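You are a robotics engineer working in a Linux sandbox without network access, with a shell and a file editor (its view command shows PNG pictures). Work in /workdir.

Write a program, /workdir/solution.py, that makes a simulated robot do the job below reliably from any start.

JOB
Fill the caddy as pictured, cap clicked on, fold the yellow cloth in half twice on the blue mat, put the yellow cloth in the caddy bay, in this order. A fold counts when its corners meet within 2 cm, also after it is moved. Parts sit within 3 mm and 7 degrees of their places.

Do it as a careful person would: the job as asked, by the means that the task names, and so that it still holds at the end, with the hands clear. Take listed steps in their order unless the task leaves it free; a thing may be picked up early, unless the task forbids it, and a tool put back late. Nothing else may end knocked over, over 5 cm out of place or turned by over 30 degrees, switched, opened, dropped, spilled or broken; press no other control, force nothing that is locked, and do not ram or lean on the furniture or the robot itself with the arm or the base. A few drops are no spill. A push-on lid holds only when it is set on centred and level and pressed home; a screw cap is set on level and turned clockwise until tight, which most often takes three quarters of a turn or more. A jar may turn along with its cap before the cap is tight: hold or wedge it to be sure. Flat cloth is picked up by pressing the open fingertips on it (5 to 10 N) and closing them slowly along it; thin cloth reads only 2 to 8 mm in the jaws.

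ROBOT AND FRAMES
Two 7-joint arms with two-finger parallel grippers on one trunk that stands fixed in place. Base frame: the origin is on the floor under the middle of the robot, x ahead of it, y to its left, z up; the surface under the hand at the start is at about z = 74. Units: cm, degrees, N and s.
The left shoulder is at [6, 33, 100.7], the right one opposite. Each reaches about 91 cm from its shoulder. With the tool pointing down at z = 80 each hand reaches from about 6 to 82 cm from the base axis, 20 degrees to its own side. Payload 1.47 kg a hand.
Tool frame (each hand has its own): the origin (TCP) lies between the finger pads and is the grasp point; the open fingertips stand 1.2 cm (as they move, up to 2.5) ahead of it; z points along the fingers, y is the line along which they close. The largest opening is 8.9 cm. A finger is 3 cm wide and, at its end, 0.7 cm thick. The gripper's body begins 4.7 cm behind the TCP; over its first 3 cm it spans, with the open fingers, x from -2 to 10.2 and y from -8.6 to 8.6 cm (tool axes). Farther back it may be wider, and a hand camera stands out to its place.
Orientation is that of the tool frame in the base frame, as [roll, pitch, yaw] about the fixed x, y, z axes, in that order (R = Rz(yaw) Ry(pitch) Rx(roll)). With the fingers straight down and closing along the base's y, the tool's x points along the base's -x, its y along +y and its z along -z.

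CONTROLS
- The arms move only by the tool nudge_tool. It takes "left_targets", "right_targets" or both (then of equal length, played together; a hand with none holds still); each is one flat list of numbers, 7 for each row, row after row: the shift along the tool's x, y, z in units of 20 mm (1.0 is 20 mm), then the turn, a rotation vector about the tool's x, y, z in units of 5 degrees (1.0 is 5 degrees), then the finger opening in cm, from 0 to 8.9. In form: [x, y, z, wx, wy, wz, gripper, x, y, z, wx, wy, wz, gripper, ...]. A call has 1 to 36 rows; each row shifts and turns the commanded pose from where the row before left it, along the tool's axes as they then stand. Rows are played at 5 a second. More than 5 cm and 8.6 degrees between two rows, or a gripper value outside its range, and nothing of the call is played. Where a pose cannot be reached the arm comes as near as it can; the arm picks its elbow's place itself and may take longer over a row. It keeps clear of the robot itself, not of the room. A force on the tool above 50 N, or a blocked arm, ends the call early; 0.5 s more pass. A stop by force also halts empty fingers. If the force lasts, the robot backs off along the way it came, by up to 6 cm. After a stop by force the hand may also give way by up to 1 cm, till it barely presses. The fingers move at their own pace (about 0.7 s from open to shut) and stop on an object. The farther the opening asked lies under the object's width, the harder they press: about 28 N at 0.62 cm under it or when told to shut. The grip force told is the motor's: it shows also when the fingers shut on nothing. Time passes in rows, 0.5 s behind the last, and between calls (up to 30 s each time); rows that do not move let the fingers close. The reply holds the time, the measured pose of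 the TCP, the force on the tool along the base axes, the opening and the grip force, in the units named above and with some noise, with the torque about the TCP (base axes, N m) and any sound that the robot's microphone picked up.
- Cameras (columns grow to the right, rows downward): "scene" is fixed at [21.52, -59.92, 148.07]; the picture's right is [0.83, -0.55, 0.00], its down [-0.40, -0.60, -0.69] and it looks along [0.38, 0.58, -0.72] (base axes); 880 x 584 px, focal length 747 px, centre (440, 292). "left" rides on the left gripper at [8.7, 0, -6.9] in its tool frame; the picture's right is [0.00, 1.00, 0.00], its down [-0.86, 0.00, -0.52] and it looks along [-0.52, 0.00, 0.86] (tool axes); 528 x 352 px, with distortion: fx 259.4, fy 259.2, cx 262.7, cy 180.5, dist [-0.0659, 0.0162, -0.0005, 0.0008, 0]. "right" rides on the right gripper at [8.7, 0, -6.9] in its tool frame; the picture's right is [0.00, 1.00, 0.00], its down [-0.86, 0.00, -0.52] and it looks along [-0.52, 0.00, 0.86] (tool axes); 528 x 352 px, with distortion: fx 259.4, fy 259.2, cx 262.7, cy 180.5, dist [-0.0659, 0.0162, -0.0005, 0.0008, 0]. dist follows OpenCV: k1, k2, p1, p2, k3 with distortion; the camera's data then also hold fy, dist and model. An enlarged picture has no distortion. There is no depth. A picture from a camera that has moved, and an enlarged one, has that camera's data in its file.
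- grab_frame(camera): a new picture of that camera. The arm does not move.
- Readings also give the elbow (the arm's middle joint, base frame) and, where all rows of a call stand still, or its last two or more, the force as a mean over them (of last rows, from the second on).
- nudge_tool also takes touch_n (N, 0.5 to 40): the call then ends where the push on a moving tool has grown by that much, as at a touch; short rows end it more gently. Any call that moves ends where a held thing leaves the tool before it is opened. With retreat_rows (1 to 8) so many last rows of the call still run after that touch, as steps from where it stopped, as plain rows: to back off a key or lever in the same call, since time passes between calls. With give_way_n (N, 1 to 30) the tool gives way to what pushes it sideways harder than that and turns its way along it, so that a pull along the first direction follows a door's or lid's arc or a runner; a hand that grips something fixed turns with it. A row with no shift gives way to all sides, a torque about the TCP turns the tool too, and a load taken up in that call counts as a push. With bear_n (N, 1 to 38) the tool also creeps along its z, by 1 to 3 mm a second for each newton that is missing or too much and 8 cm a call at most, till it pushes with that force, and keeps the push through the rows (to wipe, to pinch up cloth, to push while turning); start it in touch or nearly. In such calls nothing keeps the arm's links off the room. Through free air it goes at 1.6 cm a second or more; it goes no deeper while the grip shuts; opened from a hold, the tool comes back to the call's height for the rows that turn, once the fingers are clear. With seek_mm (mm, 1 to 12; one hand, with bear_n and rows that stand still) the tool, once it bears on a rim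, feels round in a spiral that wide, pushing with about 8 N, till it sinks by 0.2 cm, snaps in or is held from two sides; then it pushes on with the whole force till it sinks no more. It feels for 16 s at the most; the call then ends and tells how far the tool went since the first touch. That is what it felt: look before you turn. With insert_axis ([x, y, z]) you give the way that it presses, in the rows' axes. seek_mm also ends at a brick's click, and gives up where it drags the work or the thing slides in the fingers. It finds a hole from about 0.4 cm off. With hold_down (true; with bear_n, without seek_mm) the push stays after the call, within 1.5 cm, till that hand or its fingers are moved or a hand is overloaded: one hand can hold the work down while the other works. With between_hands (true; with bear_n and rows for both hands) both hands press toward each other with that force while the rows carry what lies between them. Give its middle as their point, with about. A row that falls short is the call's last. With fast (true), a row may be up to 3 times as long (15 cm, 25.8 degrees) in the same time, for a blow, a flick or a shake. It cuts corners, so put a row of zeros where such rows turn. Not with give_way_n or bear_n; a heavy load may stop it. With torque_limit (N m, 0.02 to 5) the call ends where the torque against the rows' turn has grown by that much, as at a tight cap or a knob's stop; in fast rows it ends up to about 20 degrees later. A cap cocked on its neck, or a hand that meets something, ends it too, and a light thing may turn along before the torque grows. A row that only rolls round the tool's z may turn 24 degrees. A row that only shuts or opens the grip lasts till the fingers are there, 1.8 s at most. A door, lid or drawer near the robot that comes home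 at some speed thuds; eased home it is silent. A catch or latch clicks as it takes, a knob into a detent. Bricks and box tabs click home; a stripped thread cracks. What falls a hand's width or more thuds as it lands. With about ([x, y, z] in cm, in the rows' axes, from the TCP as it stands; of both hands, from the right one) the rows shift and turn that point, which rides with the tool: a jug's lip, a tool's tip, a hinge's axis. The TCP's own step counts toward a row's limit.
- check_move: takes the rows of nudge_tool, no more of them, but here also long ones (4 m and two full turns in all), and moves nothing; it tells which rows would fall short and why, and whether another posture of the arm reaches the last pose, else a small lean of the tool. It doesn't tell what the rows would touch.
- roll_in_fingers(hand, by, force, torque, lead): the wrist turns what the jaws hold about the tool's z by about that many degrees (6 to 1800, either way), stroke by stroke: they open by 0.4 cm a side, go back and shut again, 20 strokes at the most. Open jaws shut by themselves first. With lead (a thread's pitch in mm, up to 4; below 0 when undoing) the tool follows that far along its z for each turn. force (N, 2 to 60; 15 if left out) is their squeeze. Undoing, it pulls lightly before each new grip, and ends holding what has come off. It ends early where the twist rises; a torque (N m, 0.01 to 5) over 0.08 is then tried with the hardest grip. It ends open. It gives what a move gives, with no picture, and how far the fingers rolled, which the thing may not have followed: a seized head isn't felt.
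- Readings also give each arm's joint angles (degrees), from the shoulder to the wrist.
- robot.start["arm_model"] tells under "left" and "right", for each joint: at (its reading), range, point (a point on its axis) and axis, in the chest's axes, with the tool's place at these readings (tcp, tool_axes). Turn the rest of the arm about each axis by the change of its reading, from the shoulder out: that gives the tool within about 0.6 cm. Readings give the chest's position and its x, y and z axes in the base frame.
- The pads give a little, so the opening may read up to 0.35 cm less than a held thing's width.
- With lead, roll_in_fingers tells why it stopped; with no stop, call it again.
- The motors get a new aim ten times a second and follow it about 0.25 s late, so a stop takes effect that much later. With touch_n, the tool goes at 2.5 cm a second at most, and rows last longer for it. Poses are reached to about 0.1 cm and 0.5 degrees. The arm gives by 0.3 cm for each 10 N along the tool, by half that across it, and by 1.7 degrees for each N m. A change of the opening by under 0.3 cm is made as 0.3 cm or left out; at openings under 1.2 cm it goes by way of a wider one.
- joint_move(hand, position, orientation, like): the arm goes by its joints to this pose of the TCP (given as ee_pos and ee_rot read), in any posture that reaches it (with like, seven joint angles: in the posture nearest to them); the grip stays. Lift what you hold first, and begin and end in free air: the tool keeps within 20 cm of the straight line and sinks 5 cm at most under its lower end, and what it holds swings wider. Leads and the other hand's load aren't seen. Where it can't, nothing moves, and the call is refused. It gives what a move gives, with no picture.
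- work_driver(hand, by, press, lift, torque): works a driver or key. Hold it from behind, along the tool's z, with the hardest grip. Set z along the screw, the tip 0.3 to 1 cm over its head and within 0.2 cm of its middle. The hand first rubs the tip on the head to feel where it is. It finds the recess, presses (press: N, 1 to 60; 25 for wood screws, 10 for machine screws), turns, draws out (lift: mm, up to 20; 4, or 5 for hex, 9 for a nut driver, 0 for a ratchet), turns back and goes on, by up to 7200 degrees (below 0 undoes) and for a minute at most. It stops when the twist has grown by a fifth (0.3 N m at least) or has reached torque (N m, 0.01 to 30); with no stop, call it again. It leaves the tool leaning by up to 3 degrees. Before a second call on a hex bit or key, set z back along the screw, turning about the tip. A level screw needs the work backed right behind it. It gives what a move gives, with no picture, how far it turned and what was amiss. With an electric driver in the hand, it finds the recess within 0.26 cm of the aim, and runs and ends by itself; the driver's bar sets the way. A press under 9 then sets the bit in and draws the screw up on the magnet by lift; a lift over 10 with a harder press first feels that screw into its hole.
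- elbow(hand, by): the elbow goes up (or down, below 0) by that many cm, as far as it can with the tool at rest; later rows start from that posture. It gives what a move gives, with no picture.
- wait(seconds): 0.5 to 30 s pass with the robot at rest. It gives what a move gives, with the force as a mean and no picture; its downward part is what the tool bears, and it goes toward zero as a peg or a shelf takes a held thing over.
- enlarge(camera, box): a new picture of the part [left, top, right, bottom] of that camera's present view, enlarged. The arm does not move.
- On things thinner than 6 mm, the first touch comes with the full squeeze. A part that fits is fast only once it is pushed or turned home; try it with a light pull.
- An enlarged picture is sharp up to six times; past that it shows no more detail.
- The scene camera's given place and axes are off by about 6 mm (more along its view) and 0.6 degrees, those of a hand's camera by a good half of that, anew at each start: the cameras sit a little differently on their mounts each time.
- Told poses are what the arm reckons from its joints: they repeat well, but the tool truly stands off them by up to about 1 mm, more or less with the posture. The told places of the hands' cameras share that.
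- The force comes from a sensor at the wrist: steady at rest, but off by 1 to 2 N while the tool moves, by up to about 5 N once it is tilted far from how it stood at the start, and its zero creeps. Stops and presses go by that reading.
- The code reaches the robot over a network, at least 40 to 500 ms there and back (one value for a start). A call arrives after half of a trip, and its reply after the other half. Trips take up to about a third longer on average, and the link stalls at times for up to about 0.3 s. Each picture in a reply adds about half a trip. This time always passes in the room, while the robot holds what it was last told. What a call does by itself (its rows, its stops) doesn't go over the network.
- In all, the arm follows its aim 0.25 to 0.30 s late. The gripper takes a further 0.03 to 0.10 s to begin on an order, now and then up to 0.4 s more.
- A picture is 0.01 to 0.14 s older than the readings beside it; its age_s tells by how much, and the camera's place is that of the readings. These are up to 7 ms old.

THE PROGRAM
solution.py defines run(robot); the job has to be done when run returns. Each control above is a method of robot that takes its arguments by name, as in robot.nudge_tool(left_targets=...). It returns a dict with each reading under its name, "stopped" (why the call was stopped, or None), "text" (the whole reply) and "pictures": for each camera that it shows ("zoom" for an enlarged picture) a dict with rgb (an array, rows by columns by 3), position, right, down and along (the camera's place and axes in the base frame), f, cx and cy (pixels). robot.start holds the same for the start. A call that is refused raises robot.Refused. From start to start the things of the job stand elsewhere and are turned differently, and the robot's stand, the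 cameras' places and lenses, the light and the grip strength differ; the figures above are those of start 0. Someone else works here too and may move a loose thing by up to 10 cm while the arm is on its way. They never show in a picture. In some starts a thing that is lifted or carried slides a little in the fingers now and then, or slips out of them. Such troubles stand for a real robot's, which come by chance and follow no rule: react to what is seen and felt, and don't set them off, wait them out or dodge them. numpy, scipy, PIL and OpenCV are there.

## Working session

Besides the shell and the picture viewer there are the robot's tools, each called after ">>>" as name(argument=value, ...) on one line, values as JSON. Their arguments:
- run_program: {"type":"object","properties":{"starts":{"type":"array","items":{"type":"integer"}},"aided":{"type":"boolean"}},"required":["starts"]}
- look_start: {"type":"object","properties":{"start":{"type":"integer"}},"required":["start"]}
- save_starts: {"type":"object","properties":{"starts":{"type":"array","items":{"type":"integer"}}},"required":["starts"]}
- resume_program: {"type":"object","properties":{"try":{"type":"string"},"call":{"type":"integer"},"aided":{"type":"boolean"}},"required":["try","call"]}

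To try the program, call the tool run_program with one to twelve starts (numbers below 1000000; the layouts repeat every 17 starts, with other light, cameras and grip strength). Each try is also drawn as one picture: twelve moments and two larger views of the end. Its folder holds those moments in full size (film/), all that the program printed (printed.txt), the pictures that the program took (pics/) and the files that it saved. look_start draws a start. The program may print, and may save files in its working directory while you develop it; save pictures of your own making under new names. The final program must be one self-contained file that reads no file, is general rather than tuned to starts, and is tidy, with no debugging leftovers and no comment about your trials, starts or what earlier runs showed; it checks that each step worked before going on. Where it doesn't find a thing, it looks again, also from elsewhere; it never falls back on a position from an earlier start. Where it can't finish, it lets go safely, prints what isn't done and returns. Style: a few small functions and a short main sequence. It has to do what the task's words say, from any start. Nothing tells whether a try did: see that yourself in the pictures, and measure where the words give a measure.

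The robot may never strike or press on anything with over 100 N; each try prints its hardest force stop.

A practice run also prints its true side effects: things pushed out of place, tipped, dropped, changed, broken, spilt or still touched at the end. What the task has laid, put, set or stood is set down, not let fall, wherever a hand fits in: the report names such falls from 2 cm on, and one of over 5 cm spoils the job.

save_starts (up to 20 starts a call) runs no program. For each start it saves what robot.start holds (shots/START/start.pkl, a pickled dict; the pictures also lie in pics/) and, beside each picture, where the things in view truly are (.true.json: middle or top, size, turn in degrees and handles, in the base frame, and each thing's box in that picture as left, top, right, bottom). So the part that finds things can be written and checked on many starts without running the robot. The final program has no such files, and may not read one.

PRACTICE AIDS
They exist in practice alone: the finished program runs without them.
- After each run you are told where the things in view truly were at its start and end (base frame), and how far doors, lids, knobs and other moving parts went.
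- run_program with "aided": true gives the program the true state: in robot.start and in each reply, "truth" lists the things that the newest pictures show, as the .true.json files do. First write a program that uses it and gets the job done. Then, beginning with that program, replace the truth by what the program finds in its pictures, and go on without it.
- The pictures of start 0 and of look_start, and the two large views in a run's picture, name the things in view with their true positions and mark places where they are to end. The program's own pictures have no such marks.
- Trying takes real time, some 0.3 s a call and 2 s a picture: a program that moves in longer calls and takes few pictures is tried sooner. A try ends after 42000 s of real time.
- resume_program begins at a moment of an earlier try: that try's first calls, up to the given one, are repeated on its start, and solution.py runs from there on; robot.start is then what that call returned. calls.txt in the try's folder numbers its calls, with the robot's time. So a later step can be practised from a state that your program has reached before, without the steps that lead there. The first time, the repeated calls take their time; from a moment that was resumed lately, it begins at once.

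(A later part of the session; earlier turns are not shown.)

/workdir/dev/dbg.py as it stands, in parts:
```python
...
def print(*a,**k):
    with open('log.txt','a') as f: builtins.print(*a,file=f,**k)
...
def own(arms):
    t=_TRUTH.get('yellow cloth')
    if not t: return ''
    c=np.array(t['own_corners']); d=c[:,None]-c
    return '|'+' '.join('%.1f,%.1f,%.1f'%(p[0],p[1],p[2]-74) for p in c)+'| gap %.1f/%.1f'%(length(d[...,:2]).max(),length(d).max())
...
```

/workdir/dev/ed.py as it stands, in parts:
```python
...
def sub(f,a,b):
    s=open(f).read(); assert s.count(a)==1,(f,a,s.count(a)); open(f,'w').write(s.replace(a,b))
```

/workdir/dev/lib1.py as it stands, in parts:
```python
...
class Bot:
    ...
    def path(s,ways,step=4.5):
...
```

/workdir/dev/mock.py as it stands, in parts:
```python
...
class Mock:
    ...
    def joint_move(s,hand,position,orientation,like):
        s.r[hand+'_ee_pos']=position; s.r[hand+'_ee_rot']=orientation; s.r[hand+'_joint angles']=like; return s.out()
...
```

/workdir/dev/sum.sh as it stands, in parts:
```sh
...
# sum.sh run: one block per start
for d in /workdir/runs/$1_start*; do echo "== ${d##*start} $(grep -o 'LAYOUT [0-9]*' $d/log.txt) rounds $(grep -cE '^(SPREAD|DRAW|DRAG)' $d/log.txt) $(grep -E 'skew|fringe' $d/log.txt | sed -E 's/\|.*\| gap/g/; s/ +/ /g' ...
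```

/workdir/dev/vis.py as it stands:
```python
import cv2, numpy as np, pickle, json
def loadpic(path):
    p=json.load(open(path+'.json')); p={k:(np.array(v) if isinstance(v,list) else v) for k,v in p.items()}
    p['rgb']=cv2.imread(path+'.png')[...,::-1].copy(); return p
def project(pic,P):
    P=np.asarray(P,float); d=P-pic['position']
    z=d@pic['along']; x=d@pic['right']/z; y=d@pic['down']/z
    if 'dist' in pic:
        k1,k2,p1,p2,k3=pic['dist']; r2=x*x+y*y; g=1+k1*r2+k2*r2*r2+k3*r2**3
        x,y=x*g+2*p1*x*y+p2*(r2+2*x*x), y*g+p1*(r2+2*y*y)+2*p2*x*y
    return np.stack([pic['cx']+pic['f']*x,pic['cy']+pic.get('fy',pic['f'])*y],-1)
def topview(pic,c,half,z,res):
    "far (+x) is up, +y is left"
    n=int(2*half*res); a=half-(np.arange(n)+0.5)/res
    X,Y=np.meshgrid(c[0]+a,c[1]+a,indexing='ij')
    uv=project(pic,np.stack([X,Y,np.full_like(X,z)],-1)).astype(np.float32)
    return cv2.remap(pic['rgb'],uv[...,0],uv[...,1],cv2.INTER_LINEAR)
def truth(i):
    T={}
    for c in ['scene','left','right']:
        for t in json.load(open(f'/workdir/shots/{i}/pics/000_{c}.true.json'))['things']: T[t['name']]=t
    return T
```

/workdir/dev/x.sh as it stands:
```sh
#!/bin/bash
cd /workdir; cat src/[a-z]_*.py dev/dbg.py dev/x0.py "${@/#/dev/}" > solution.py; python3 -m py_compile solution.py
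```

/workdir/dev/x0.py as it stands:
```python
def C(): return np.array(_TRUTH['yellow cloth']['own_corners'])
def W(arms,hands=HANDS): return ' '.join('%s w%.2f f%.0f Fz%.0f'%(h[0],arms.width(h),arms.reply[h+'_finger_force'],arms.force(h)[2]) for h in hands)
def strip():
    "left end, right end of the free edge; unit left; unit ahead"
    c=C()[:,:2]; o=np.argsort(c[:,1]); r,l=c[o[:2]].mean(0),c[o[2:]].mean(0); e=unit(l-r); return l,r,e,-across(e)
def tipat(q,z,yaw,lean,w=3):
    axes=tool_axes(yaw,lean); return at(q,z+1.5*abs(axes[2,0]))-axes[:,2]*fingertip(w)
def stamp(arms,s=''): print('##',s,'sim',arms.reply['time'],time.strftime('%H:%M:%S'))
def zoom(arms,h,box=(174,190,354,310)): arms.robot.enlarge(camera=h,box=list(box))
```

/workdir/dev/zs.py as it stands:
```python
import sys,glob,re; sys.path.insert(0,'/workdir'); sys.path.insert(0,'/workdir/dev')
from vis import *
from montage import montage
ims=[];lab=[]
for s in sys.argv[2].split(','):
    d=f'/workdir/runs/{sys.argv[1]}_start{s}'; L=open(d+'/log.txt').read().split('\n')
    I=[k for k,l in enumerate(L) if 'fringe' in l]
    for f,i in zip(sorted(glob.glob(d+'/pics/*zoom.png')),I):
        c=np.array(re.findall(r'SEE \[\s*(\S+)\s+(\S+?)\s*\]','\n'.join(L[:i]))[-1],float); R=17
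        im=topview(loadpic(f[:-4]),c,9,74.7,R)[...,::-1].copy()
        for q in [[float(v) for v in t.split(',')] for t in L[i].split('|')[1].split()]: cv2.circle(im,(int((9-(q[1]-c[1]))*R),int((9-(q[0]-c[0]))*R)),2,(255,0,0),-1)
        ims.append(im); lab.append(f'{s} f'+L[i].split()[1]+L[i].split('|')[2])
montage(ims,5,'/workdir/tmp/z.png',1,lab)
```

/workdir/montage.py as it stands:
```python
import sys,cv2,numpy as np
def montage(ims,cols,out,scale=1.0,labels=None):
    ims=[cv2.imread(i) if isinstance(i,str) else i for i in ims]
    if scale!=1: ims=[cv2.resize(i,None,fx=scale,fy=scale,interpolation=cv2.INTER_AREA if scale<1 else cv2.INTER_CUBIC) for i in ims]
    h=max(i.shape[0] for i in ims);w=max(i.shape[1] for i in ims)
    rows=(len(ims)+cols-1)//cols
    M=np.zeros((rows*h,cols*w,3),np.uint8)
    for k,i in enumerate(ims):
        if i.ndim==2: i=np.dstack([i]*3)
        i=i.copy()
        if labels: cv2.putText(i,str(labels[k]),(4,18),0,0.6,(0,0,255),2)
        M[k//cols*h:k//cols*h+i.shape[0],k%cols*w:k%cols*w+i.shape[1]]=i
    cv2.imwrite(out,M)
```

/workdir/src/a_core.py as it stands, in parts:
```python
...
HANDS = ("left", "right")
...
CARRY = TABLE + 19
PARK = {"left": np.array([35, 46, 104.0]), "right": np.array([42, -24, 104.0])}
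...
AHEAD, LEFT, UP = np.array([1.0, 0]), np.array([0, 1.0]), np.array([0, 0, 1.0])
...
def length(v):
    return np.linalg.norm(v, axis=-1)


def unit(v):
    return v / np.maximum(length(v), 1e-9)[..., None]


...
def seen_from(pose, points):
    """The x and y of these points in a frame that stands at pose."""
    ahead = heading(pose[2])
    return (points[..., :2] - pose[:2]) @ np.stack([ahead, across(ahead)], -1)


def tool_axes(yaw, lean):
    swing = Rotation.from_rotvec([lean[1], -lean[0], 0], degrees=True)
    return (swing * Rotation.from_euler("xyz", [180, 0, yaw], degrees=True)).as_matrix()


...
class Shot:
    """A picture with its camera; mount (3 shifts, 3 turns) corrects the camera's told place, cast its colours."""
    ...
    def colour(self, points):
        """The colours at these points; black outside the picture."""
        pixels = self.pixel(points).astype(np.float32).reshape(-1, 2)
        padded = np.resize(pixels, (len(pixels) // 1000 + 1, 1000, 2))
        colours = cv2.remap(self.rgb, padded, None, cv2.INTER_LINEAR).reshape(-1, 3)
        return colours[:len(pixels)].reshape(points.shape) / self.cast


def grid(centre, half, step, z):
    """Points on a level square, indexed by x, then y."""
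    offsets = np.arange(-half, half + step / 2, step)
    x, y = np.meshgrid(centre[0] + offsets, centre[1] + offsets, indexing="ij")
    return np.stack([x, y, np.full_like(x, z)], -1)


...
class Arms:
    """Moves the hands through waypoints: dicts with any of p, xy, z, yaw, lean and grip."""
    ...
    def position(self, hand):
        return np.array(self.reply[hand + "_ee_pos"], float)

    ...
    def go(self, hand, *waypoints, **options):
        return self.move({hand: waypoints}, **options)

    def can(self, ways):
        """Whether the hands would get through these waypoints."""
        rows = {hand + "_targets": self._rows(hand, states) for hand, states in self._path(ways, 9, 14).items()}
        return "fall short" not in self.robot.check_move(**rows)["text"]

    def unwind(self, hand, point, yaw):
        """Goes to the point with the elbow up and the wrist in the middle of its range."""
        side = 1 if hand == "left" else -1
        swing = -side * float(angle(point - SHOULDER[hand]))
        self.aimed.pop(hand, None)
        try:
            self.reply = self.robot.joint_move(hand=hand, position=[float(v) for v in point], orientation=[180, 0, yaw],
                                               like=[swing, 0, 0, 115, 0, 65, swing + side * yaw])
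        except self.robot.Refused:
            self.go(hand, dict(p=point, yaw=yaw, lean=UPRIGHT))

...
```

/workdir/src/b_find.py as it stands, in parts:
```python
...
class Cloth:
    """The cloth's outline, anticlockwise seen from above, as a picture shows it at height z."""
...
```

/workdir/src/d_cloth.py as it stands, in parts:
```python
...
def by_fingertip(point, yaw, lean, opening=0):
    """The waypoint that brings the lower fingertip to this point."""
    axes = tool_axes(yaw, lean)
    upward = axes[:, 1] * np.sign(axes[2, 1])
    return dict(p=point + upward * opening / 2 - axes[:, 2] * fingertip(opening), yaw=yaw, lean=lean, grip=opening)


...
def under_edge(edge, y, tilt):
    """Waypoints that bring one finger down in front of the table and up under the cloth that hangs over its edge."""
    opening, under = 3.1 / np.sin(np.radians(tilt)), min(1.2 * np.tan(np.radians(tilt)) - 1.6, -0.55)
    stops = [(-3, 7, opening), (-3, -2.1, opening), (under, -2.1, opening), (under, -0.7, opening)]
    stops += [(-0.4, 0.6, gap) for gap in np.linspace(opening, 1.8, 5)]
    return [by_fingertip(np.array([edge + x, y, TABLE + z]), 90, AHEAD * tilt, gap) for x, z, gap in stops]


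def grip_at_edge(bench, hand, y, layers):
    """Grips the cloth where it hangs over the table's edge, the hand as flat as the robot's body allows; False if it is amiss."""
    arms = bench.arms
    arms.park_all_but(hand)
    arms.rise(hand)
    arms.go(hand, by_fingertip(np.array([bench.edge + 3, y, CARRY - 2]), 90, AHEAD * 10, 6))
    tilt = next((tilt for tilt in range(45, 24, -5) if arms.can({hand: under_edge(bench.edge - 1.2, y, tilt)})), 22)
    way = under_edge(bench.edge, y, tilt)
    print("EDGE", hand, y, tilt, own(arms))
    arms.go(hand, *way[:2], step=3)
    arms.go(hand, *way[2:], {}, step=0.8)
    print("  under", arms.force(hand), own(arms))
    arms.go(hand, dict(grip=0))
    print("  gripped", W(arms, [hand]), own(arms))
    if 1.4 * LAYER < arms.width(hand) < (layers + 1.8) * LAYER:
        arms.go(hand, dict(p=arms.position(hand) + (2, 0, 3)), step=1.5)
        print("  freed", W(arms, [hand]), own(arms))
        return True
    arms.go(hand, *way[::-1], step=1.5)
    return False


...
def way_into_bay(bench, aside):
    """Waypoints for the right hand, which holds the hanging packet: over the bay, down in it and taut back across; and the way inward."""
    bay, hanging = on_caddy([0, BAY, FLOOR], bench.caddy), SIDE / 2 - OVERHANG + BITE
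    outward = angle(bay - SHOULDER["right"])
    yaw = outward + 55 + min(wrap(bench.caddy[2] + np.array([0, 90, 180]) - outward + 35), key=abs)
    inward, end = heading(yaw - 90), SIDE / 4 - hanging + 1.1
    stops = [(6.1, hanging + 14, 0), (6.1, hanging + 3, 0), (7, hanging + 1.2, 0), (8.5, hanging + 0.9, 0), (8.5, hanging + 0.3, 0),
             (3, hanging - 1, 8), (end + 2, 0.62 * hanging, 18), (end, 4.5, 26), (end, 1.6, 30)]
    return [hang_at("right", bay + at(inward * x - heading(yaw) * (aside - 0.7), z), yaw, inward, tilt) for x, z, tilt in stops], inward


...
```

View /workdir/tmp/m.png

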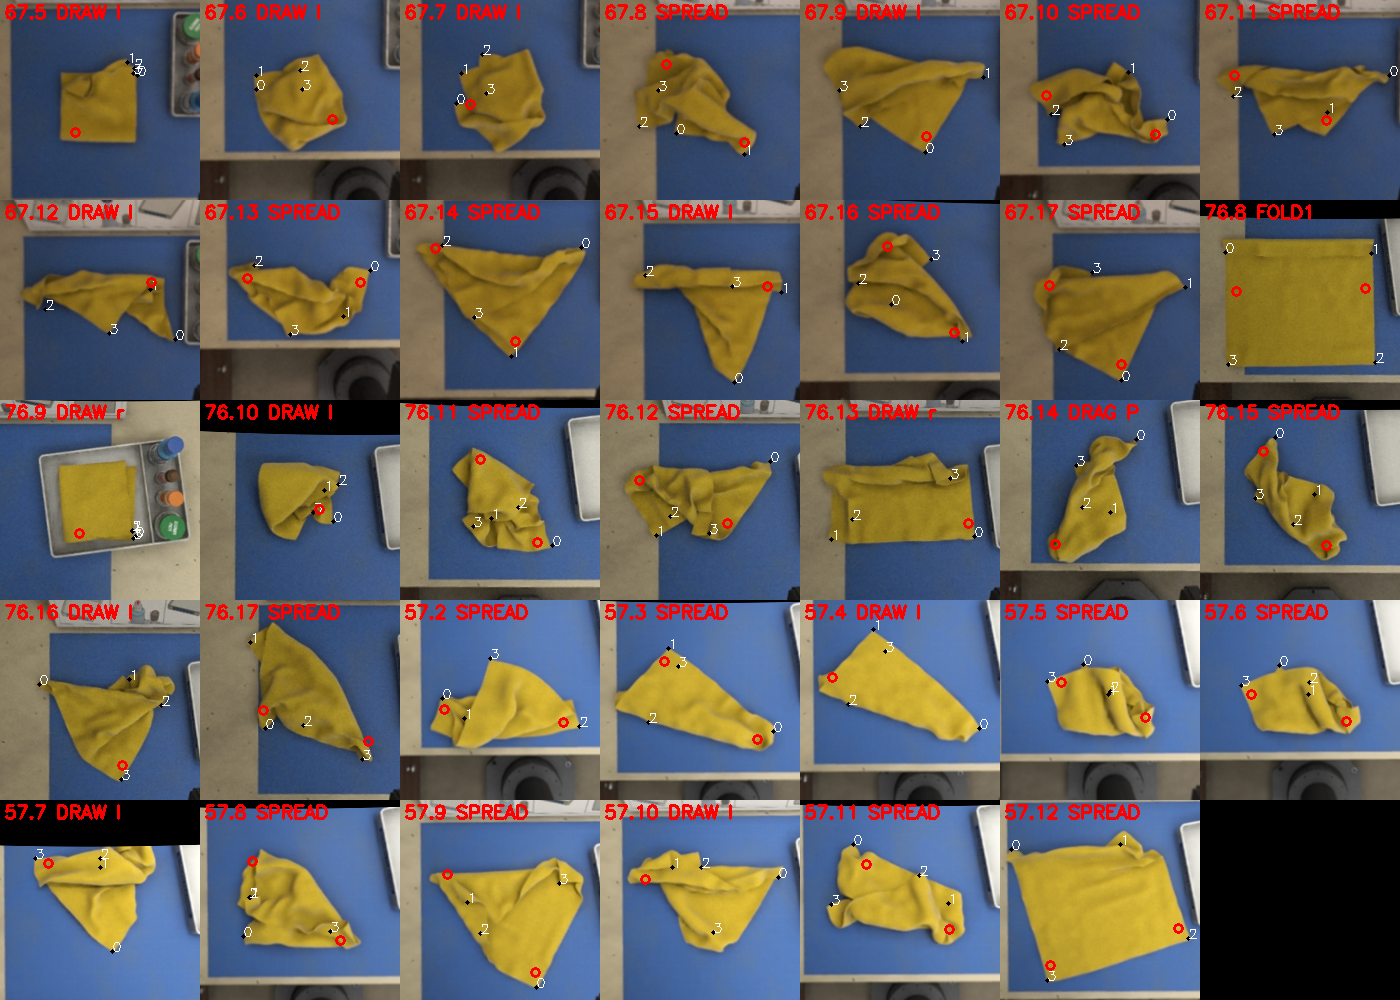

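```bash
cd /workdir; python3 dev/shear.py 052; grep -h "^BAY" runs/052_*/log.txt | sed -E 's/.*inward (\[[^]]*\]).*/\1/' | tr '\n' ' '; echo; for s in 66 68 69 70 71 72 73 74 75 76 79 67; do echo -n "$s: "; grep -E "^PAT|patted|  laid|^BAY|placed" runs/052_start$s/log.txt | sed -E 's/^ *([A-Za-z]+).*gap ([0-9.\/]+).*/\1 \2/' | tr '\n' ' '; echo; done; python3 dev/zs.py 052 70,71,75,76
```

```text
052_start66  u [-0.2  0.3  0.1 -0.1] > [-0.5  0.2  0.2  0.1]  v [ 0.1 -0.1  0.2 -0.0] > [ 0.2  0.1  0.2 -0.5] z [ 1.3  0.9  0.6  0.6] 0.9/1.1
052_start68  u [-0.2  0.3 -0.0 -0.0] > [-0.3  0.3  0.0  0.0]  v [ 0.1  0.1  0.0 -0.2] > [-0.0 -0.2  0.1  0.1] z [ 1.1  0.9  0.4  0.2] 0.6/1.0
052_start69  u [-0.2  0.4  0.0 -0.3] > [-0.4  0.2 -0.1  0.2]  v [-0.3 -0.2  0.3  0.1] > [-0.1 -0.1  0.1  0.1] z [ 1.6  1.3  1.4  0.7] 0.6/1.1
052_start70  u [-0.5  0.0  0.4  0.1] > [-0.4  0.1  0.2  0.2]  v [ 0.3  0.1 -0.0 -0.4] > [ 0.5  0.2  0.1 -0.9] z [ 0.4  0.2  0.1  0.1] 1.6/1.6
052_start71  u [-0.4  0.0  0.2  0.1] > [-0.6 -0.0  0.2  0.4]  v [ 0.0 -0.1  0.1 -0.1] > [ 0.4  0.2  0.4 -1.1] z [ 1.0  0.5  0.4  0.2] 1.8/2.0
052_start72  u [-0.4  0.1  0.2  0.0] > [-0.4  0.3  0.1  0.0]  v [-0.0 -0.0  0.1 -0.0] > [ 0.4 -0.0 -0.0 -0.4] z [ 0.6  0.4  0.2  0.1] 0.9/1.0
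052_start73  u [-0.7  0.4 -0.3  0.6] > [-0.6  0.4 -0.2  0.5]  v [ 0.2  0.2 -0.1 -0.2] > [-0.1 -0.1  0.0  0.2] z [ 1.3  0.9  0.4  0.3] 1.2/1.5
052_start74  u [-0.5  0.1  0.3  0.0] > [-0.6  0.1  0.4  0.2]  v [-0.1  0.0  0.2 -0.1] > [-0.2 -0.1  0.3  0.0] z [ 1.1  0.7  0.3  0.2] 1.2/1.4
052_start75  u [-0.5  0.1  0.3  0.1] > [-0.6  0.1  0.3  0.1]  v [-0.0 -0.0  0.2 -0.1] > [ 0.2 -0.0  0.1 -0.2] z [ 0.8  0.4  0.2  0.1] 0.9/1.1
052_start75  u [-1.0  0.4  0.0  0.5] > [-0.6  0.6  0.1 -0.1]  v [ 0.3  0.2  0.0 -0.6] > [-0.3 -0.2  0.2  0.3] z [ 0.8  0.5  0.2  0.1] 1.2/1.2
052_start76  u [-0.3 -0.4  0.5  0.1] > [-0.1 -0.0  0.3 -0.1]  v [-0.3  0.1  0.2  0.1] > [-0.7 -0.6  0.5  0.9] z [ 1.4  1.3  0.3  0.2] 1.6/2.0
052_start79  u [-0.8  0.2  0.4  0.3] > [-0.8  0.3  0.3  0.2]  v [-0.1  0.2  0.1 -0.3] > [-0.3 -0.2  0.2  0.4] z [ 1.1  0.8  0.3  0.1] 1.2/1.6
[[-0.5  0.2  0.2  0.1]
 [-0.5  0.2  0.1  0.1]
 [ 0.0  0.0  0.1 -0.1]
 [-0.0 -0.1  0.2 -0.1]]
[[ 0.2  0.2  0.2  0.2]
 [ 0.2  0.2  0.2  0.2]
 [ 0.2  0.1  0.1  0.2]
 [ 0.4  0.2  0.2  0.5]]
[-0.28 -0.43] [-0.28  0.74] [-2.09  0.25] [-0.36  0.37] [-0.76 -0.08] [-1.38  0.07] [0.01 0.08] [-0.78  0.14] [-0.79 -0.5 ] [-0.28 -0.83] [-0.55 -0.42] [-0.04  0.17] 
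66: placed 3.5/4.9 PAT 0.5/0.9 patted 0.5/0.9 laid 0.8/1.3 PAT 0.7/1.5 patted 0.9/1.1 BAY 0.9/1.1 
68: placed 3.6/4.9 PAT 0.5/0.9 patted 0.5/0.8 laid 0.6/1.4 PAT 0.6/1.0 patted 0.6/1.0 BAY 0.6/1.0 
69: placed 3.3/4.8 PAT 0.8/1.2 patted 0.8/1.2 laid 0.9/0.9 PAT 0.6/1.2 patted 0.6/1.1 BAY 0.6/1.1 
70: placed 2.2/3.8 PAT 0.8/0.9 patted 0.9/1.0 laid 1.1/2.3 PAT 1.2/1.2 patted 1.6/1.6 BAY 1.6/1.6 
71: placed 3.1/4.9 PAT 0.6/1.1 patted 0.6/1.1 laid 0.9/1.9 PAT 1.7/1.9 patted 1.8/2.0 BAY 1.8/2.0 
72: placed 3.7/5.0 PAT 0.5/1.2 patted 0.5/1.2 laid 0.9/1.5 PAT 0.7/0.9 patted 0.9/1.0 BAY 0.9/1.0 
73: placed 6.7/7.4 PAT 1.4/1.7 patted 1.4/1.7 laid 1.3/1.8 PAT 1.2/1.5 patted 1.2/1.5 BAY 1.2/1.5 
74: placed 3.2/4.6 PAT 0.9/1.2 patted 0.9/1.1 laid 1.0/1.3 PAT 1.1/1.6 patted 1.2/1.4 BAY 1.2/1.4 
75: placed 3.2/4.4 PAT 0.9/1.2 patted 0.8/1.1 laid 1.2/1.5 PAT 0.9/1.3 patted 0.9/1.1 BAY 0.9/1.1 placed 2.5/3.5 PAT 1.8/2.0 patted 1.7/1.9 laid 1.4/2.1 PAT 1.2/1.3 patted 1.2/1.2 BAY 1.2/1.2 
76: placed 3.4/4.6 PAT 1.0/1.5 patted 0.9/1.4 laid 1.4/1.6 PAT 1.6/2.0 patted 1.6/2.0 BAY 1.6/2.0 
79: placed 3.3/4.2 PAT 1.1/1.4 patted 1.2/1.5 laid 1.5/1.8 PAT 1.2/1.6 patted 1.2/1.6 BAY 1.2/1.6 
67: placed 2.9/6.1 PAT 3.2/4.0 patted 3.3/3.9 
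```

View /workdir/tmp/z.png

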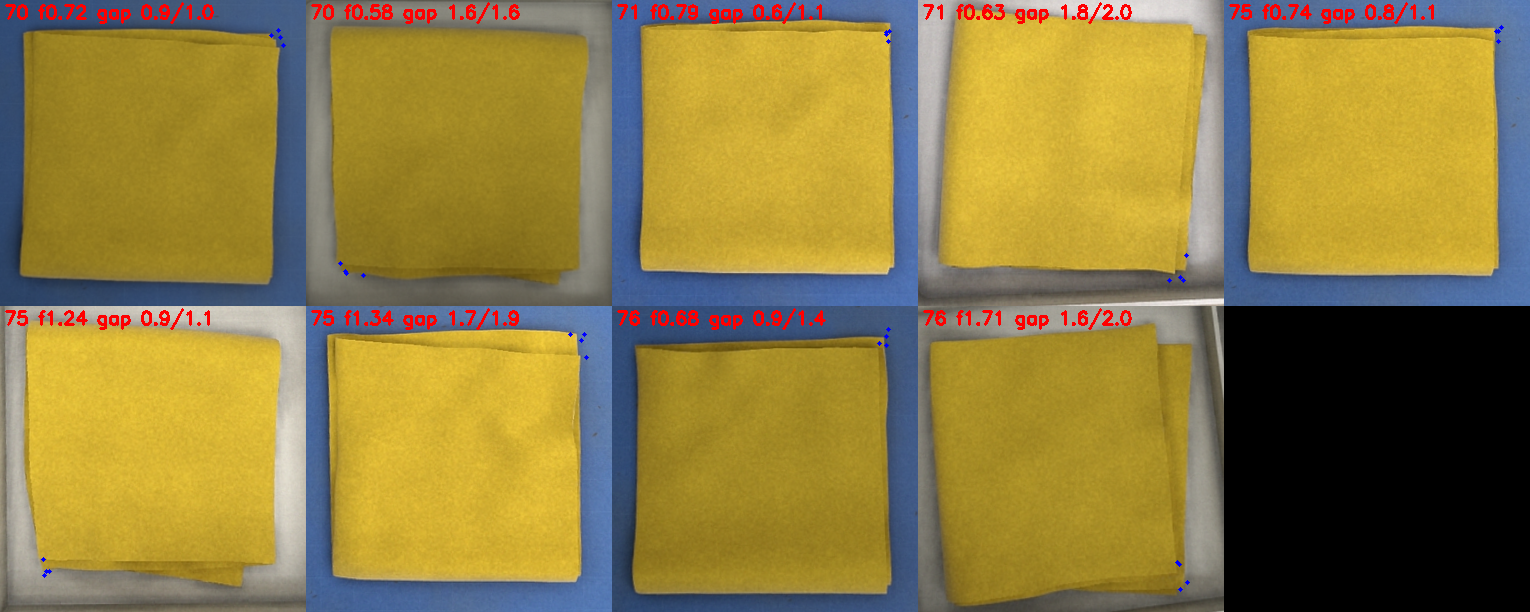

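```bash
cd /workdir; tail -6 runs/052_start75/log.txt | head -3 | cut -c1-190; sed -n '/^FOLD1/,/^PACKET/p' runs/052_start67/log.txt | sed -n '6,13p' | sed -E 's/ +/ /g' | cut -c1-170
cat > dev/t_fr.py <<'E'
import sys,glob,re; sys.path.insert(0,'/workdir'); sys.path.insert(0,'/workdir/dev')
from vis import loadpic
exec(open('/workdir/src/a_core.py').read()+open('/workdir/src/b_find.py').read())
out=[]
for d in sorted(glob.glob('/workdir/runs/0[45][2-8]_start*')):
    try: L=open(d+'/log.txt').read().split('\n')
    except: continue
    I=[k for k,l in enumerate(L) if l.startswith('  fringe')]
    fs=[f for f in sorted(glob.glob(d+'/pics/*.png')) if '/000_' not in f and f.endswith(('left.png','right.png'))]
    for f,i in zip(sorted(glob.glob(d+'/pics/*zoom.png')),I):
        see=[l for l in L[:i] if ' SEE ' in l][-1]; c=np.array(re.search(r'SEE \[\s*(\S+)\s+(\S+?)\s*\]',see).groups(),float); bay=L[i-1].startswith('BAY'); z=74.8 if bay else 74.5
        cl=Cloth(Shot(loadpic(fs[int(re.search(r'#(\d+)',see)[1])][:-4]),np.zeros(6)),c,z); shot=Shot(loadpic(f[:-4]),np.zeros(6))
        q=np.array([[float(v) for v in t.split(',')] for t in L[i].split('|')[1].split()])[:,:2].mean(0); spot=q+unit(cl.middle-q)*3.5
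        plan = grid(spot, 5, 0.05, z)
        grey, steps = np.log(shot.colour(plan)[..., :2].sum(-1) + 20), 0
        for turn in np.arange(0, 180, 7.5):
            along, aside = np.moveaxis(seen_from(np.array([0, 0, turn]), grid((0, 0), 24, 1, 0)), -1, 0)
            line = np.exp(-along ** 2 / 200) * aside * (8 * np.exp(-aside ** 2 / 3) - np.exp(-aside ** 2 / 12))
            steps = np.maximum(steps, abs(cv2.filter2D(grey, -1, 2 * line / abs(line).sum())))
        ring=cl.ring.astype(np.float32); pts=plan[(steps>0.045)&(length(plan[...,:2]-spot)<3.8)][::3]
        fr=max((cv2.pointPolygonTest(ring,p[:2],True) for p in pts),default=0)
        out.append((fr,float(L[i].split()[1]),L[i].split('gap')[-1].strip(),'B' if bay else 'm',d[-2:]))
print('; '.join('%.2f(%.1f) %s %s%s'%o for o in sorted(out)))
E
python3 dev/t_fr.py
```

```text
PAT Grasp(score=1.1907949744624768, point=array([ 56.17, -19.18,  77.35]), yaw=50.000000000000014, lean=array([0., 0.]), opening=0) |54.4,-16.0,0.8 55.6,-16.1,1.2 55.1,-15.5,0.5 54.9,-15.5,0
  patted |54.4,-16.0,0.9 55.6,-16.1,1.2 55.1,-15.5,0.5 54.9,-15.6,0.6| gap 1.2/1.2
  SEE [ 60.01 -23.3 ] area 183 w 15.23 d 14.39 full 0.836 turn 1.1 |54.4,-16.0,0.9 55.6,-16.1,1.2 55.1,-15.5,0.5 54.9,-15.6,0.6| gap 1.2/1.2 785.3 15:07 #60
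 SEE [52.52 21.73] area 415 w 14.70 d 29.55 full 0.955 turn -0.2 |67.2,14.3,0.5 38.2,14.6,-0.1 37.9,14.7,-1.0 67.2,14.8,0.3| gap 29.3/29.3 493.5 14:34 #59
 !! None left hand would fall short: row 3, 4, 5, 6, 7, 8, 9, 10, 11, 12 (row 3: the arm would meet the robot's body; short by 2.2 cm and 6.0 degrees; another 
 !! None left hand would fall short: row 3, 4, 5, 6, 7, 8, 9, 10, 11, 12 (row 3: the arm would meet the robot's body; short by 1.1 cm and 3.0 degrees; another 
 !! None left hand would fall short: row 3, 4, 5, 6, 7, 8, 9, 10, 11 (row 3: the arm would meet the robot's body; short by 4.6 cm and 0.0 degrees; another post
 !! None left hand would fall short: row 3, 4, 5, 6, 7, 8, 9, 10, 11 (row 3: the arm would meet the robot's body; short by 2.3 cm and 0.0 degrees; another post
EDGE left 20.08396376067862 25 |67.2,14.3,0.5 38.2,14.6,-0.1 37.9,14.7,-1.0 67.2,14.8,0.3| gap 29.3/29.3
 under [-0.7 0.1 0.5] |66.3,14.0,0.5 37.7,16.0,3.3 37.4,15.5,2.2 66.5,14.7,0.3| gap 29.1/29.2
 gripped l w0.36 f28 Fz3 |65.7,13.9,0.4 38.5,16.8,4.6 38.2,15.8,3.5 66.1,14.7,0.3| gap 27.9/28.1
0.01(0.5) 1.2/1.5 B73; 0.24(0.3) 0.5/0.9 B60; 0.33(0.4) 1.0/1.1 m58; 0.35(0.4) 0.5/0.9 m60; 0.43(0.8) 0.9/1.0 B72; 0.45(0.4) 0.6/1.0 B68; 0.45(0.6) 1.6/1.6 B70; 0.48(0.5) 0.9/1.5 B61; 0.48(0.5) 0.5/0.9 m66; 0.48(0.5) 0.5/0.8 m68; 0.52(0.6) 1.8/2.0 B71; 0.57(0.6) 1.0/1.1 B63; 0.58(0.6) 0.9/1.4 m45; 0.60(0.7) 0.9/1.1 m74; 0.64(0.7) 0.8/1.2 m69; 0.66(0.6) 0.6/1.1 m61; 0.66(0.8) 0.9/1.2 B65; 0.68(0.7) 0.5/1.2 m72; 0.70(0.6) 1.6/1.6 m63; 0.70(1.2) 0.9/1.1 B75; 0.71(0.7) 0.9/1.4 m76; 0.72(0.7) 0.6/1.1 B69; 0.72(0.9) 0.9/1.1 B66; 0.72(0.8) 0.6/1.1 m71; 0.73(0.7) 0.9/1.1 B54; 0.73(0.7) 1.2/1.4 B74; 0.74(0.7) 0.9/1.0 m70; 0.74(0.8) 1.2/1.5 m79; 0.76(0.7) 0.8/1.1 m75; 0.76(0.7) 0.7/1.8 B53; 0.78(0.8) 0.5/1.1 m65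; 0.78(0.8) 1.2/1.6 B79; 0.79(0.8) 1.1/1.1 B46; 0.81(0.8) 1.1/1.1 m46; 0.85(0.8) 1.3/1.4 B51; 0.85(0.9) 1.4/1.7 m73; 0.86(0.8) 1.3/1.8 B45; 0.88(0.8) 0.9/1.1 m54; 0.91(0.9) 0.8/0.8 m51; 0.97(0.9) 0.8/0.9 m47; 1.00(1.7) 1.6/2.0 B76; 1.05(1.1) 2.0/2.0 B49; 1.06(1.1) 1.5/1.8 m51; 1.07(1.0) 1.5/3.4 m53; 1.14(1.2) 1.4/1.4 B34; 1.22(1.2) 2.1/2.6 B58; 1.28(1.3) 1.7/1.9 m75; 1.29(1.3) 1.5/1.6 m49; 1.29(1.3) 1.7/1.8 B49; 1.30(1.3) 1.5/1.5 m34; 1.33(1.3) 1.1/1.4 m59; 1.37(1.3) 1.1/1.6 B59; 1.41(1.4) 1.7/1.7 m49; 1.67(1.6) 2.7/2.7 m42; 1.71(1.7) 2.3/2.5 B51; 4.33(6.5) 1.3/1.5 m41; 4.94(6.0) 3.3/4.0 m50; 5.94(6.3) 1.1/1.8 m42
```

```bash
cd /workdir; python3 - <<'E'
import glob,re,numpy as np
def cs(l): return np.array([[float(v) for v in t.split(',')] for t in l.split('|')[1].split()])
for f in sorted(glob.glob('runs/04[4568]_*/log.txt')+glob.glob('runs/052_*/log.txt')):
    L=[l for l in open(f) if not l.startswith('   !!')]
    for i,l in enumerate(L):
        if l.startswith('EDGE') and int(l.split()[3])<45:
            a,b=cs(l),cs(L[i+1]); o=np.argsort(a[:,0]); res=next((x for x in L[i:] if x.startswith(('PACKET','BAY','UPSET'))),'')
            print(f[5:-8],l.split()[1],'y%.0f'%float(l.split()[2]),'tilt',l.split()[3],'near x %.1f'%a[o[0],0],'moved near',(b-a)[o[0]].round(1),'far',(b-a)[o[3]].round(1),L[i+2].split()[2],res[:3],res.split('gap')[-1].strip())
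E
grep -n "nudge\|check" runs/052_start67/calls.txt | awk '$2>490 && $2<515' | tr '\n' ' '
```

```text
045_start1 right y12 tilt 40 near x 28.2 moved near [-0.1  0.   1.5] far [0. 0. 0.] w0.23 PAC 0.8/0.8
045_start1 right y13 tilt 40 near x 27.8 moved near [0.2 0.1 2.2] far [0.2 0.  1.7] w0.43 BAY 0.8/0.8
045_start16 left y20 tilt 25 near x 38.2 moved near [-0.2  0.2  2.6] far [0. 0. 0.] w0.28 PAC 0.8/1.2
045_start16 right y20 tilt 40 near x 38.0 moved near [0.2 0.1 2.2] far [0.5 0.1 1.5] w0.44 BAY 1.1/1.3
045_start3 right y8 tilt 35 near x 23.2 moved near [-0.1  0.2  2. ] far [0. 0. 0.] w0.29 PAC 0.7/0.8
045_start3 right y8 tilt 35 near x 22.9 moved near [0.4 0.1 2.4] far [0.3 0.  1.9] w0.45 BAY 0.9/0.9
045_start4 left y9 tilt 40 near x 38.2 moved near [-0.2  0.2  1.1] far [0. 0. 0.] w0.29 PAC 0.8/1.0
045_start9 right y16 tilt 35 near x 27.7 moved near [0.3 0.2 1.5] far [0. 0. 0.] w0.27 PAC 1.2/1.6
045_start9 right y15 tilt 35 near x 27.8 moved near [0.1 0.1 2.7] far [0.  0.  2.5] w0.46 BAY 1.1/1.4
046_start46 left y11 tilt 35 near x 37.8 moved near [0.5 0.1 2.5] far [0. 0. 0.] w0.29 PAC 1.1/1.1
046_start49 left y10 tilt 40 near x 37.6 moved near [0.4 0.1 2.2] far [0. 0. 0.] w0.28 PAC 1.5/1.6
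046_start49 left y10 tilt 40 near x 37.8 moved near [0.1 0.1 2.4] far [0. 0. 0.] w0.28 PAC 1.7/1.7
046_start50 left y19 tilt 25 near x 38.9 moved near [ 0.1 -0.2  0. ] far [0. 0. 0.] w0.28 PAC 3.3/4.0
048_start54 right y8 tilt 35 near x 23.2 moved near [-0.2  0.1  0.9] far [0. 0. 0.] w0.28 PAC 0.9/1.1
048_start54 right y8 tilt 35 near x 22.7 moved near [0.7 0.  2.3] far [0.2 0.  1.8] w0.44 BAY 0.9/1.1
048_start60 right y15 tilt 40 near x 28.4 moved near [-0.2  0.1  1.4] far [0. 0. 0.] w0.25 PAC 0.5/0.9
048_start60 right y15 tilt 35 near x 27.9 moved near [0.4 0.  2.2] far [0.3 0.  1.7] w0.43 BAY 0.5/0.9
048_start63 left y12 tilt 35 near x 38.0 moved near [0.1 0.1 2.1] far [0. 0. 0.] w0.29 PAC 1.6/1.6
052_start66 left y11 tilt 35 near x 38.2 moved near [0.1 0.2 1.4] far [0. 0. 0.] w0.28 PAC 0.5/0.9
052_start67 left y20 tilt 25 near x 37.9 moved near [-0.5  0.8  3.2] far [-0.7 -0.1  0. ] w0.36 PAC 3.3/3.9
052_start69 right y12 tilt 40 near x 28.2 moved near [-0.2  0.2  2. ] far [0. 0. 0.] w0.29 PAC 0.8/1.2
052_start69 right y12 tilt 40 near x 27.8 moved near [0.4 0.1 2.4] far [0.3 0.1 1.7] w0.44 BAY 0.6/1.1
052_start71 right y8 tilt 35 near x 23.2 moved near [0.1 0.2 1.6] far [0. 0. 0.] w0.29 PAC 0.6/1.1
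052_start71 right y8 tilt 35 near x 22.8 moved near [0.8 0.1 2.2] far [0.4 0.  1.6] w0.43 BAY 1.8/2.0
052_start73 left y9 tilt 40 near x 37.7 moved near [-0.1  0.8  0.5] far [0. 0. 0.] w0.28 PAC 1.4/1.7
222:222 490.1 s nudge_tool 223:223 493.5 s nudge_tool 225:225 496.3 s nudge_tool 226:226 500.3 s nudge_tool 227:227 500.4 s check_move 228:228 500.5 s check_move 229:229 500.6 s check_move 230:230 500.7 s check_move 231:231 500.8 s check_move 232:232 503.9 s nudge_tool 233:233 507.7 s nudge_tool 234:234 509.1 s nudge_tool 235:235 510.3 s nudge_tool 236:236 514.5 s nudge_tool 
```

```bash
cd /workdir; cat > dev/k1.py <<'E'
def run(robot):
    arms=Arms(robot); edge=39.7
    for h in HANDS: arms.unwind(h,PARK[h],0)
    def best(hand,y):
        return [t for t in range(50,24,-5) if arms.can({hand: under_edge(edge-1.2,y,t)})]
    hand='left'
    for y in (20,16):
        for by in (0,-6,-12,-20,8):
            arms.unwind(hand,PARK[hand],0)
            arms.go(hand, by_fingertip(np.array([edge + 3, y, CARRY - 2]), 90, AHEAD * 10, 6))
            if by: arms.reply=robot.elbow(hand=hand,by=by)
            print(y,by,arms.reply[hand+'_elbow'],arms.reply[hand+'_joint angles'],best(hand,y))
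    for j3 in (-60,-30,30,60):
        w=by_fingertip(np.array([edge + 3, 20, CARRY - 2]), 90, AHEAD * 10, 6)
        try:
            arms.reply=robot.joint_move(hand=hand,position=[float(v) for v in w['p']],orientation=[float(v) for v in Rotation.from_matrix(tool_axes(90,AHEAD*10)).as_euler('xyz',degrees=True)],like=[20-j3,10,j3,115,0,65,110])
            print('j3',j3,arms.reply[hand+'_elbow'],arms.reply[hand+'_joint angles'],best(hand,20))
        except robot.Refused as e: print('j3',j3,'refused')
E
dev/x.sh k1.py
```

```text
(no output)
```

>>> run_program(starts=[16], aided=true)

```text
start 16: the program ran to its end; ended at 102 s after 118 calls; force stops 0; side effects: none; picture: runs/053_start16/film.png
truly, at the start (base frame, cm): white caddy middle [67.2, -6.1, 75.4], turned -1.0 degrees; screen spray middle [49.5, -29.3, 79.3], turned -112.0 degrees; dust brush middle [43.5, -14.9, 78.4], turned -113.0 degrees; swab tube middle [49.6, -15.7, 78.0], turned 63.0 degrees; cleaning putty pot middle [47.7, -4.4, 76.1], turned -67.0 degrees; spray cap middle [64.8, -27.1, 75.4], turned 135.0 degrees; yellow cloth middle [61.5, 50.0, 75.7], its own corners [[63.6, 56.7, 74.1], [58.1, 50.5, 74.1], [56.8, 38.8, 74.3], [72.3, 53.2, 74.1]], 26% lying open; blue mat top [60.2, 18.5, 74.1], turned -90.0 degrees; caddy bay top [67.1, -9.6, 74.5], turned -1.0 degrees; white charging lead middle [52.6, -36.5, 74.2]; caddy leaflet middle [89.8, 16.5, 87.3], turned -90.0 degrees; wide white plug middle [64.0, -33.8, 74.4], turned -90.0 degrees; slim white plug middle [64.0, -39.2, 74.4], turned -90.0 degrees; black charging lead middle [52.6, -47.5, 74.2]
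truly, at the end (base frame, cm): white caddy middle [67.2, -6.1, 75.4], turned -1.0 degrees; screen spray middle [49.5, -29.3, 79.3], turned -112.0 degrees; dust brush middle [43.5, -14.9, 78.4], turned -113.0 degrees; swab tube middle [49.6, -15.7, 78.0], turned 63.0 degrees; cleaning putty pot middle [47.7, -4.4, 76.1], turned -67.0 degrees; spray cap middle [64.8, -27.1, 75.4], turned 135.0 degrees; yellow cloth middle [61.5, 50.0, 75.7], its own corners [[63.6, 56.7, 74.1], [58.1, 50.5, 74.1], [56.8, 38.8, 74.3], [72.3, 53.2, 74.1]], 26% lying open; blue mat top [60.2, 18.5, 74.1], turned -90.0 degrees; caddy bay top [67.1, -9.6, 74.5], turned -1.0 degrees; white charging lead middle [52.6, -36.5, 74.2]; wide white plug middle [64.0, -33.8, 74.4], turned -90.0 degrees; black charging lead middle [52.6, -47.5, 74.2]; slim white plug middle [64.0, -39.2, 74.4], turned -90.0 degrees; wide black plug middle [64.0, -44.8, 74.4], turned -90.0 degrees
truly, parts that move: desk fan speed dial turns from 0 (shut) to 120 (open) degrees: 0 at the start, 0 to 0 on the way, 0 at the end
```

```bash
cd /workdir; cat $(ls -d runs/*_start16 | tail -1)/log.txt | cut -c1-220
```

```text
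20 0 [1.01, 24.79, 128.89] [-33.7, -23.7, 51.0, 140.0, 21.1, 47.3, 93.2] [25]
20 -6 [-0.51, 14.0, 122.7] [-57.2, -45.5, 67.5, 137.0, 47.3, 61.6, 73.4] [25]
20 -12 [0.11, 8.59, 116.7] [-65.2, -60.6, 68.9, 135.5, 59.4, 73.2, 65.3] [25]
20 -20 [2.18, 4.8, 109.5] [-72.5, -76.6, 67.0, 134.1, 69.2, 87.9, 59.2] []
20 8 [2.99, 32.1, 130.29] [6.3, -15.5, 13.0, 141.0, 0.1, 44.4, 108.9] [25]
16 0 [1.49, 24.51, 128.89] [-34.8, -22.3, 57.3, 137.2, 20.2, 47.4, 99.2] [30, 25]
16 -6 [-0.98, 14.73, 123.1] [-54.6, -43.7, 70.6, 134.7, 45.8, 60.0, 80.1] [30, 25]
16 -12 [-1.01, 9.39, 117.51] [-61.9, -58.5, 71.1, 132.9, 57.8, 71.5, 72.1] [30, 25]
16 -20 [0.81, 4.9, 108.91] [-69.7, -77.6, 68.0, 131.5, 70.0, 88.6, 64.8] [25]
16 8 [3.9, 30.82, 130.31] [-0.6, -13.3, 25.1, 138.0, 1.6, 45.0, 113.1] [30, 25]
j3 -60 [7.09, 41.9, 129.07] [70.9, -22.6, -48.4, 139.5, -27.8, 49.7, 130.6] [40, 35, 30, 25]
j3 -30 [3.88, 34.52, 130.4] [24.9, -15.0, -5.3, 140.6, -6.3, 45.1, 113.8] [30, 25]
j3 30 [3.5, 33.4, 130.41] [15.9, -15.0, 3.7, 140.7, -3.4, 44.9, 111.7] [25]
j3 60 [1.99, 29.1, 129.91] [-13.8, -17.9, 32.4, 140.8, 9.2, 45.0, 101.9] [25]
```

```bash
cd /workdir; cat > tmp/e.py <<'E'
import sys; sys.path.insert(0,'/workdir/dev')
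from ed import *
sub(A,'''    def unwind(self, hand, point, yaw):
        """Goes to the point with the elbow up and the wrist in the middle of its range."""''','''    def unwind(self, hand, point, yaw, splay=0):
        """Goes to the point with the elbow up, or splayed outward, and the wrist in the middle of its range."""''')
sub(A,"like=[swing, 0, 0, 115, 0, 65, swing + side * yaw])","like=[swing + splay, 0, -splay, 115, 0, 65, swing + side * yaw])")
sub(D,'''def grip_at_edge(bench, hand, y, layers):''','''def flattest_tilt(bench, hand, y):
    """How far the hand can lean at the table's edge before its arm meets the robot's body."""
    return next((tilt for tilt in range(45, 24, -5) if bench.arms.can({hand: under_edge(bench.edge - 1.2, y, tilt)})), 22)


def grip_at_edge(bench, hand, y, layers):''')
sub(D,'''    tilt = next((tilt for tilt in range(45, 24, -5) if arms.can({hand: under_edge(bench.edge - 1.2, y, tilt)})), 22)
    way = under_edge(bench.edge, y, tilt)
    print("EDGE", hand, y, tilt, own(arms))''','''    if flattest_tilt(bench, hand, y) < 35:
        arms.unwind(hand, arms.position(hand), 90, splay=60)
    way = under_edge(bench.edge, y, flattest_tilt(bench, hand, y))
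    print("EDGE", hand, y, round(way[0]["lean"][0]), own(arms))''')
sub(D,"SIDE / 4 - hanging + 1.1","SIDE / 4 - hanging + 1.35")
sub(D,"(8.5, hanging + 0.9, 0), (8.5, hanging + 0.3, 0),","(8.3, hanging + 1, 0), (8.3, hanging + 0.4, 0),")
E
python3 tmp/e.py
cat > dev/heaps.py <<'E'
import sys,glob,re,pickle; sys.path.insert(0,'/workdir'); sys.path.insert(0,'/workdir/dev')
from vis import loadpic
exec(open('/workdir/src/a_core.py').read()+open('/workdir/src/b_find.py').read())
out=[]
for d in sorted(glob.glob('/workdir/runs/*_start*')):
    try: L=open(d+'/log.txt').read().split('\n')
    except: continue
    fs=[f for f in sorted(glob.glob(d+'/pics/*.png')) if '/000_' not in f and f.endswith(('left.png','right.png'))]; see=None; prev='none'
    for i,l in enumerate(L):
        if ' SEE ' in l: see=l
        if l.startswith('UPSET'): prev+='!'
        if re.match('SPREAD|DRAW|DRAG',l) and see and '#' in see and '|' in see:
            c=np.array(re.search(r'SEE \[\s*(\S+)\s+(\S+?)\s*\]',see).groups(),float); f=fs[int(re.search(r'#(\d+)',see)[1])]
            q=np.array([[float(v) for v in t.split(',')] for t in see.split('|')[1].split()])
            nxt=next((x for x in L[i:] if ' SEE ' in x),None); area=float(re.search(r'area (\d+)',nxt)[1]) if nxt else np.nan
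            spots=np.array([[float(v) for v in m.groups()] for m in re.finditer(r'spot=array\(\[\s*(\S+?)\s*,\s*(\S+?)\s*\]',l)])
            out.append(dict(run=d[14:],f=f[:-4],c=c,q=q,act=l.split()[0],prev=prev,after=area,spots=spots,area=float(re.search(r'area (\d+)',see)[1]))); prev=l.split()[0]
pickle.dump(out,open('/workdir/tmp/heaps.pkl','wb')); print(len(out))
from collections import defaultdict
T=defaultdict(list)
for o in out:
    if o['act']=='SPREAD' and o['area']<560:
        dd=length(o['spots'][:,None]-o['q'][:,:2]); i=dd.argmin(1); ok=dd.min(1)<4.5
        k=('adj' if (i[0]-i[1])%2 else 'diag') if ok.all() else 'one' if ok.any() else 'none'
        T[o['prev'],k].append(o['after'])
for k in sorted(T): print(k,len(T[k]),'opened(>560): %d'%(np.array(T[k])>560).sum())
E
python3 dev/heaps.py
```

```text
261
('DRAG', 'adj') 40 opened(>560): 33
('DRAG', 'diag') 2 opened(>560): 0
('DRAG', 'one') 1 opened(>560): 0
('DRAW', 'adj') 6 opened(>560): 3
('DRAW', 'diag') 5 opened(>560): 0
('DRAW', 'none') 1 opened(>560): 1
('DRAW', 'one') 13 opened(>560): 2
('DRAW!', 'one') 1 opened(>560): 0
('SPREAD', 'adj') 19 opened(>560): 12
('SPREAD', 'one') 4 opened(>560): 1
('SPREAD!', 'adj') 5 opened(>560): 2
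('SPREAD!', 'one') 2 opened(>560): 0
```

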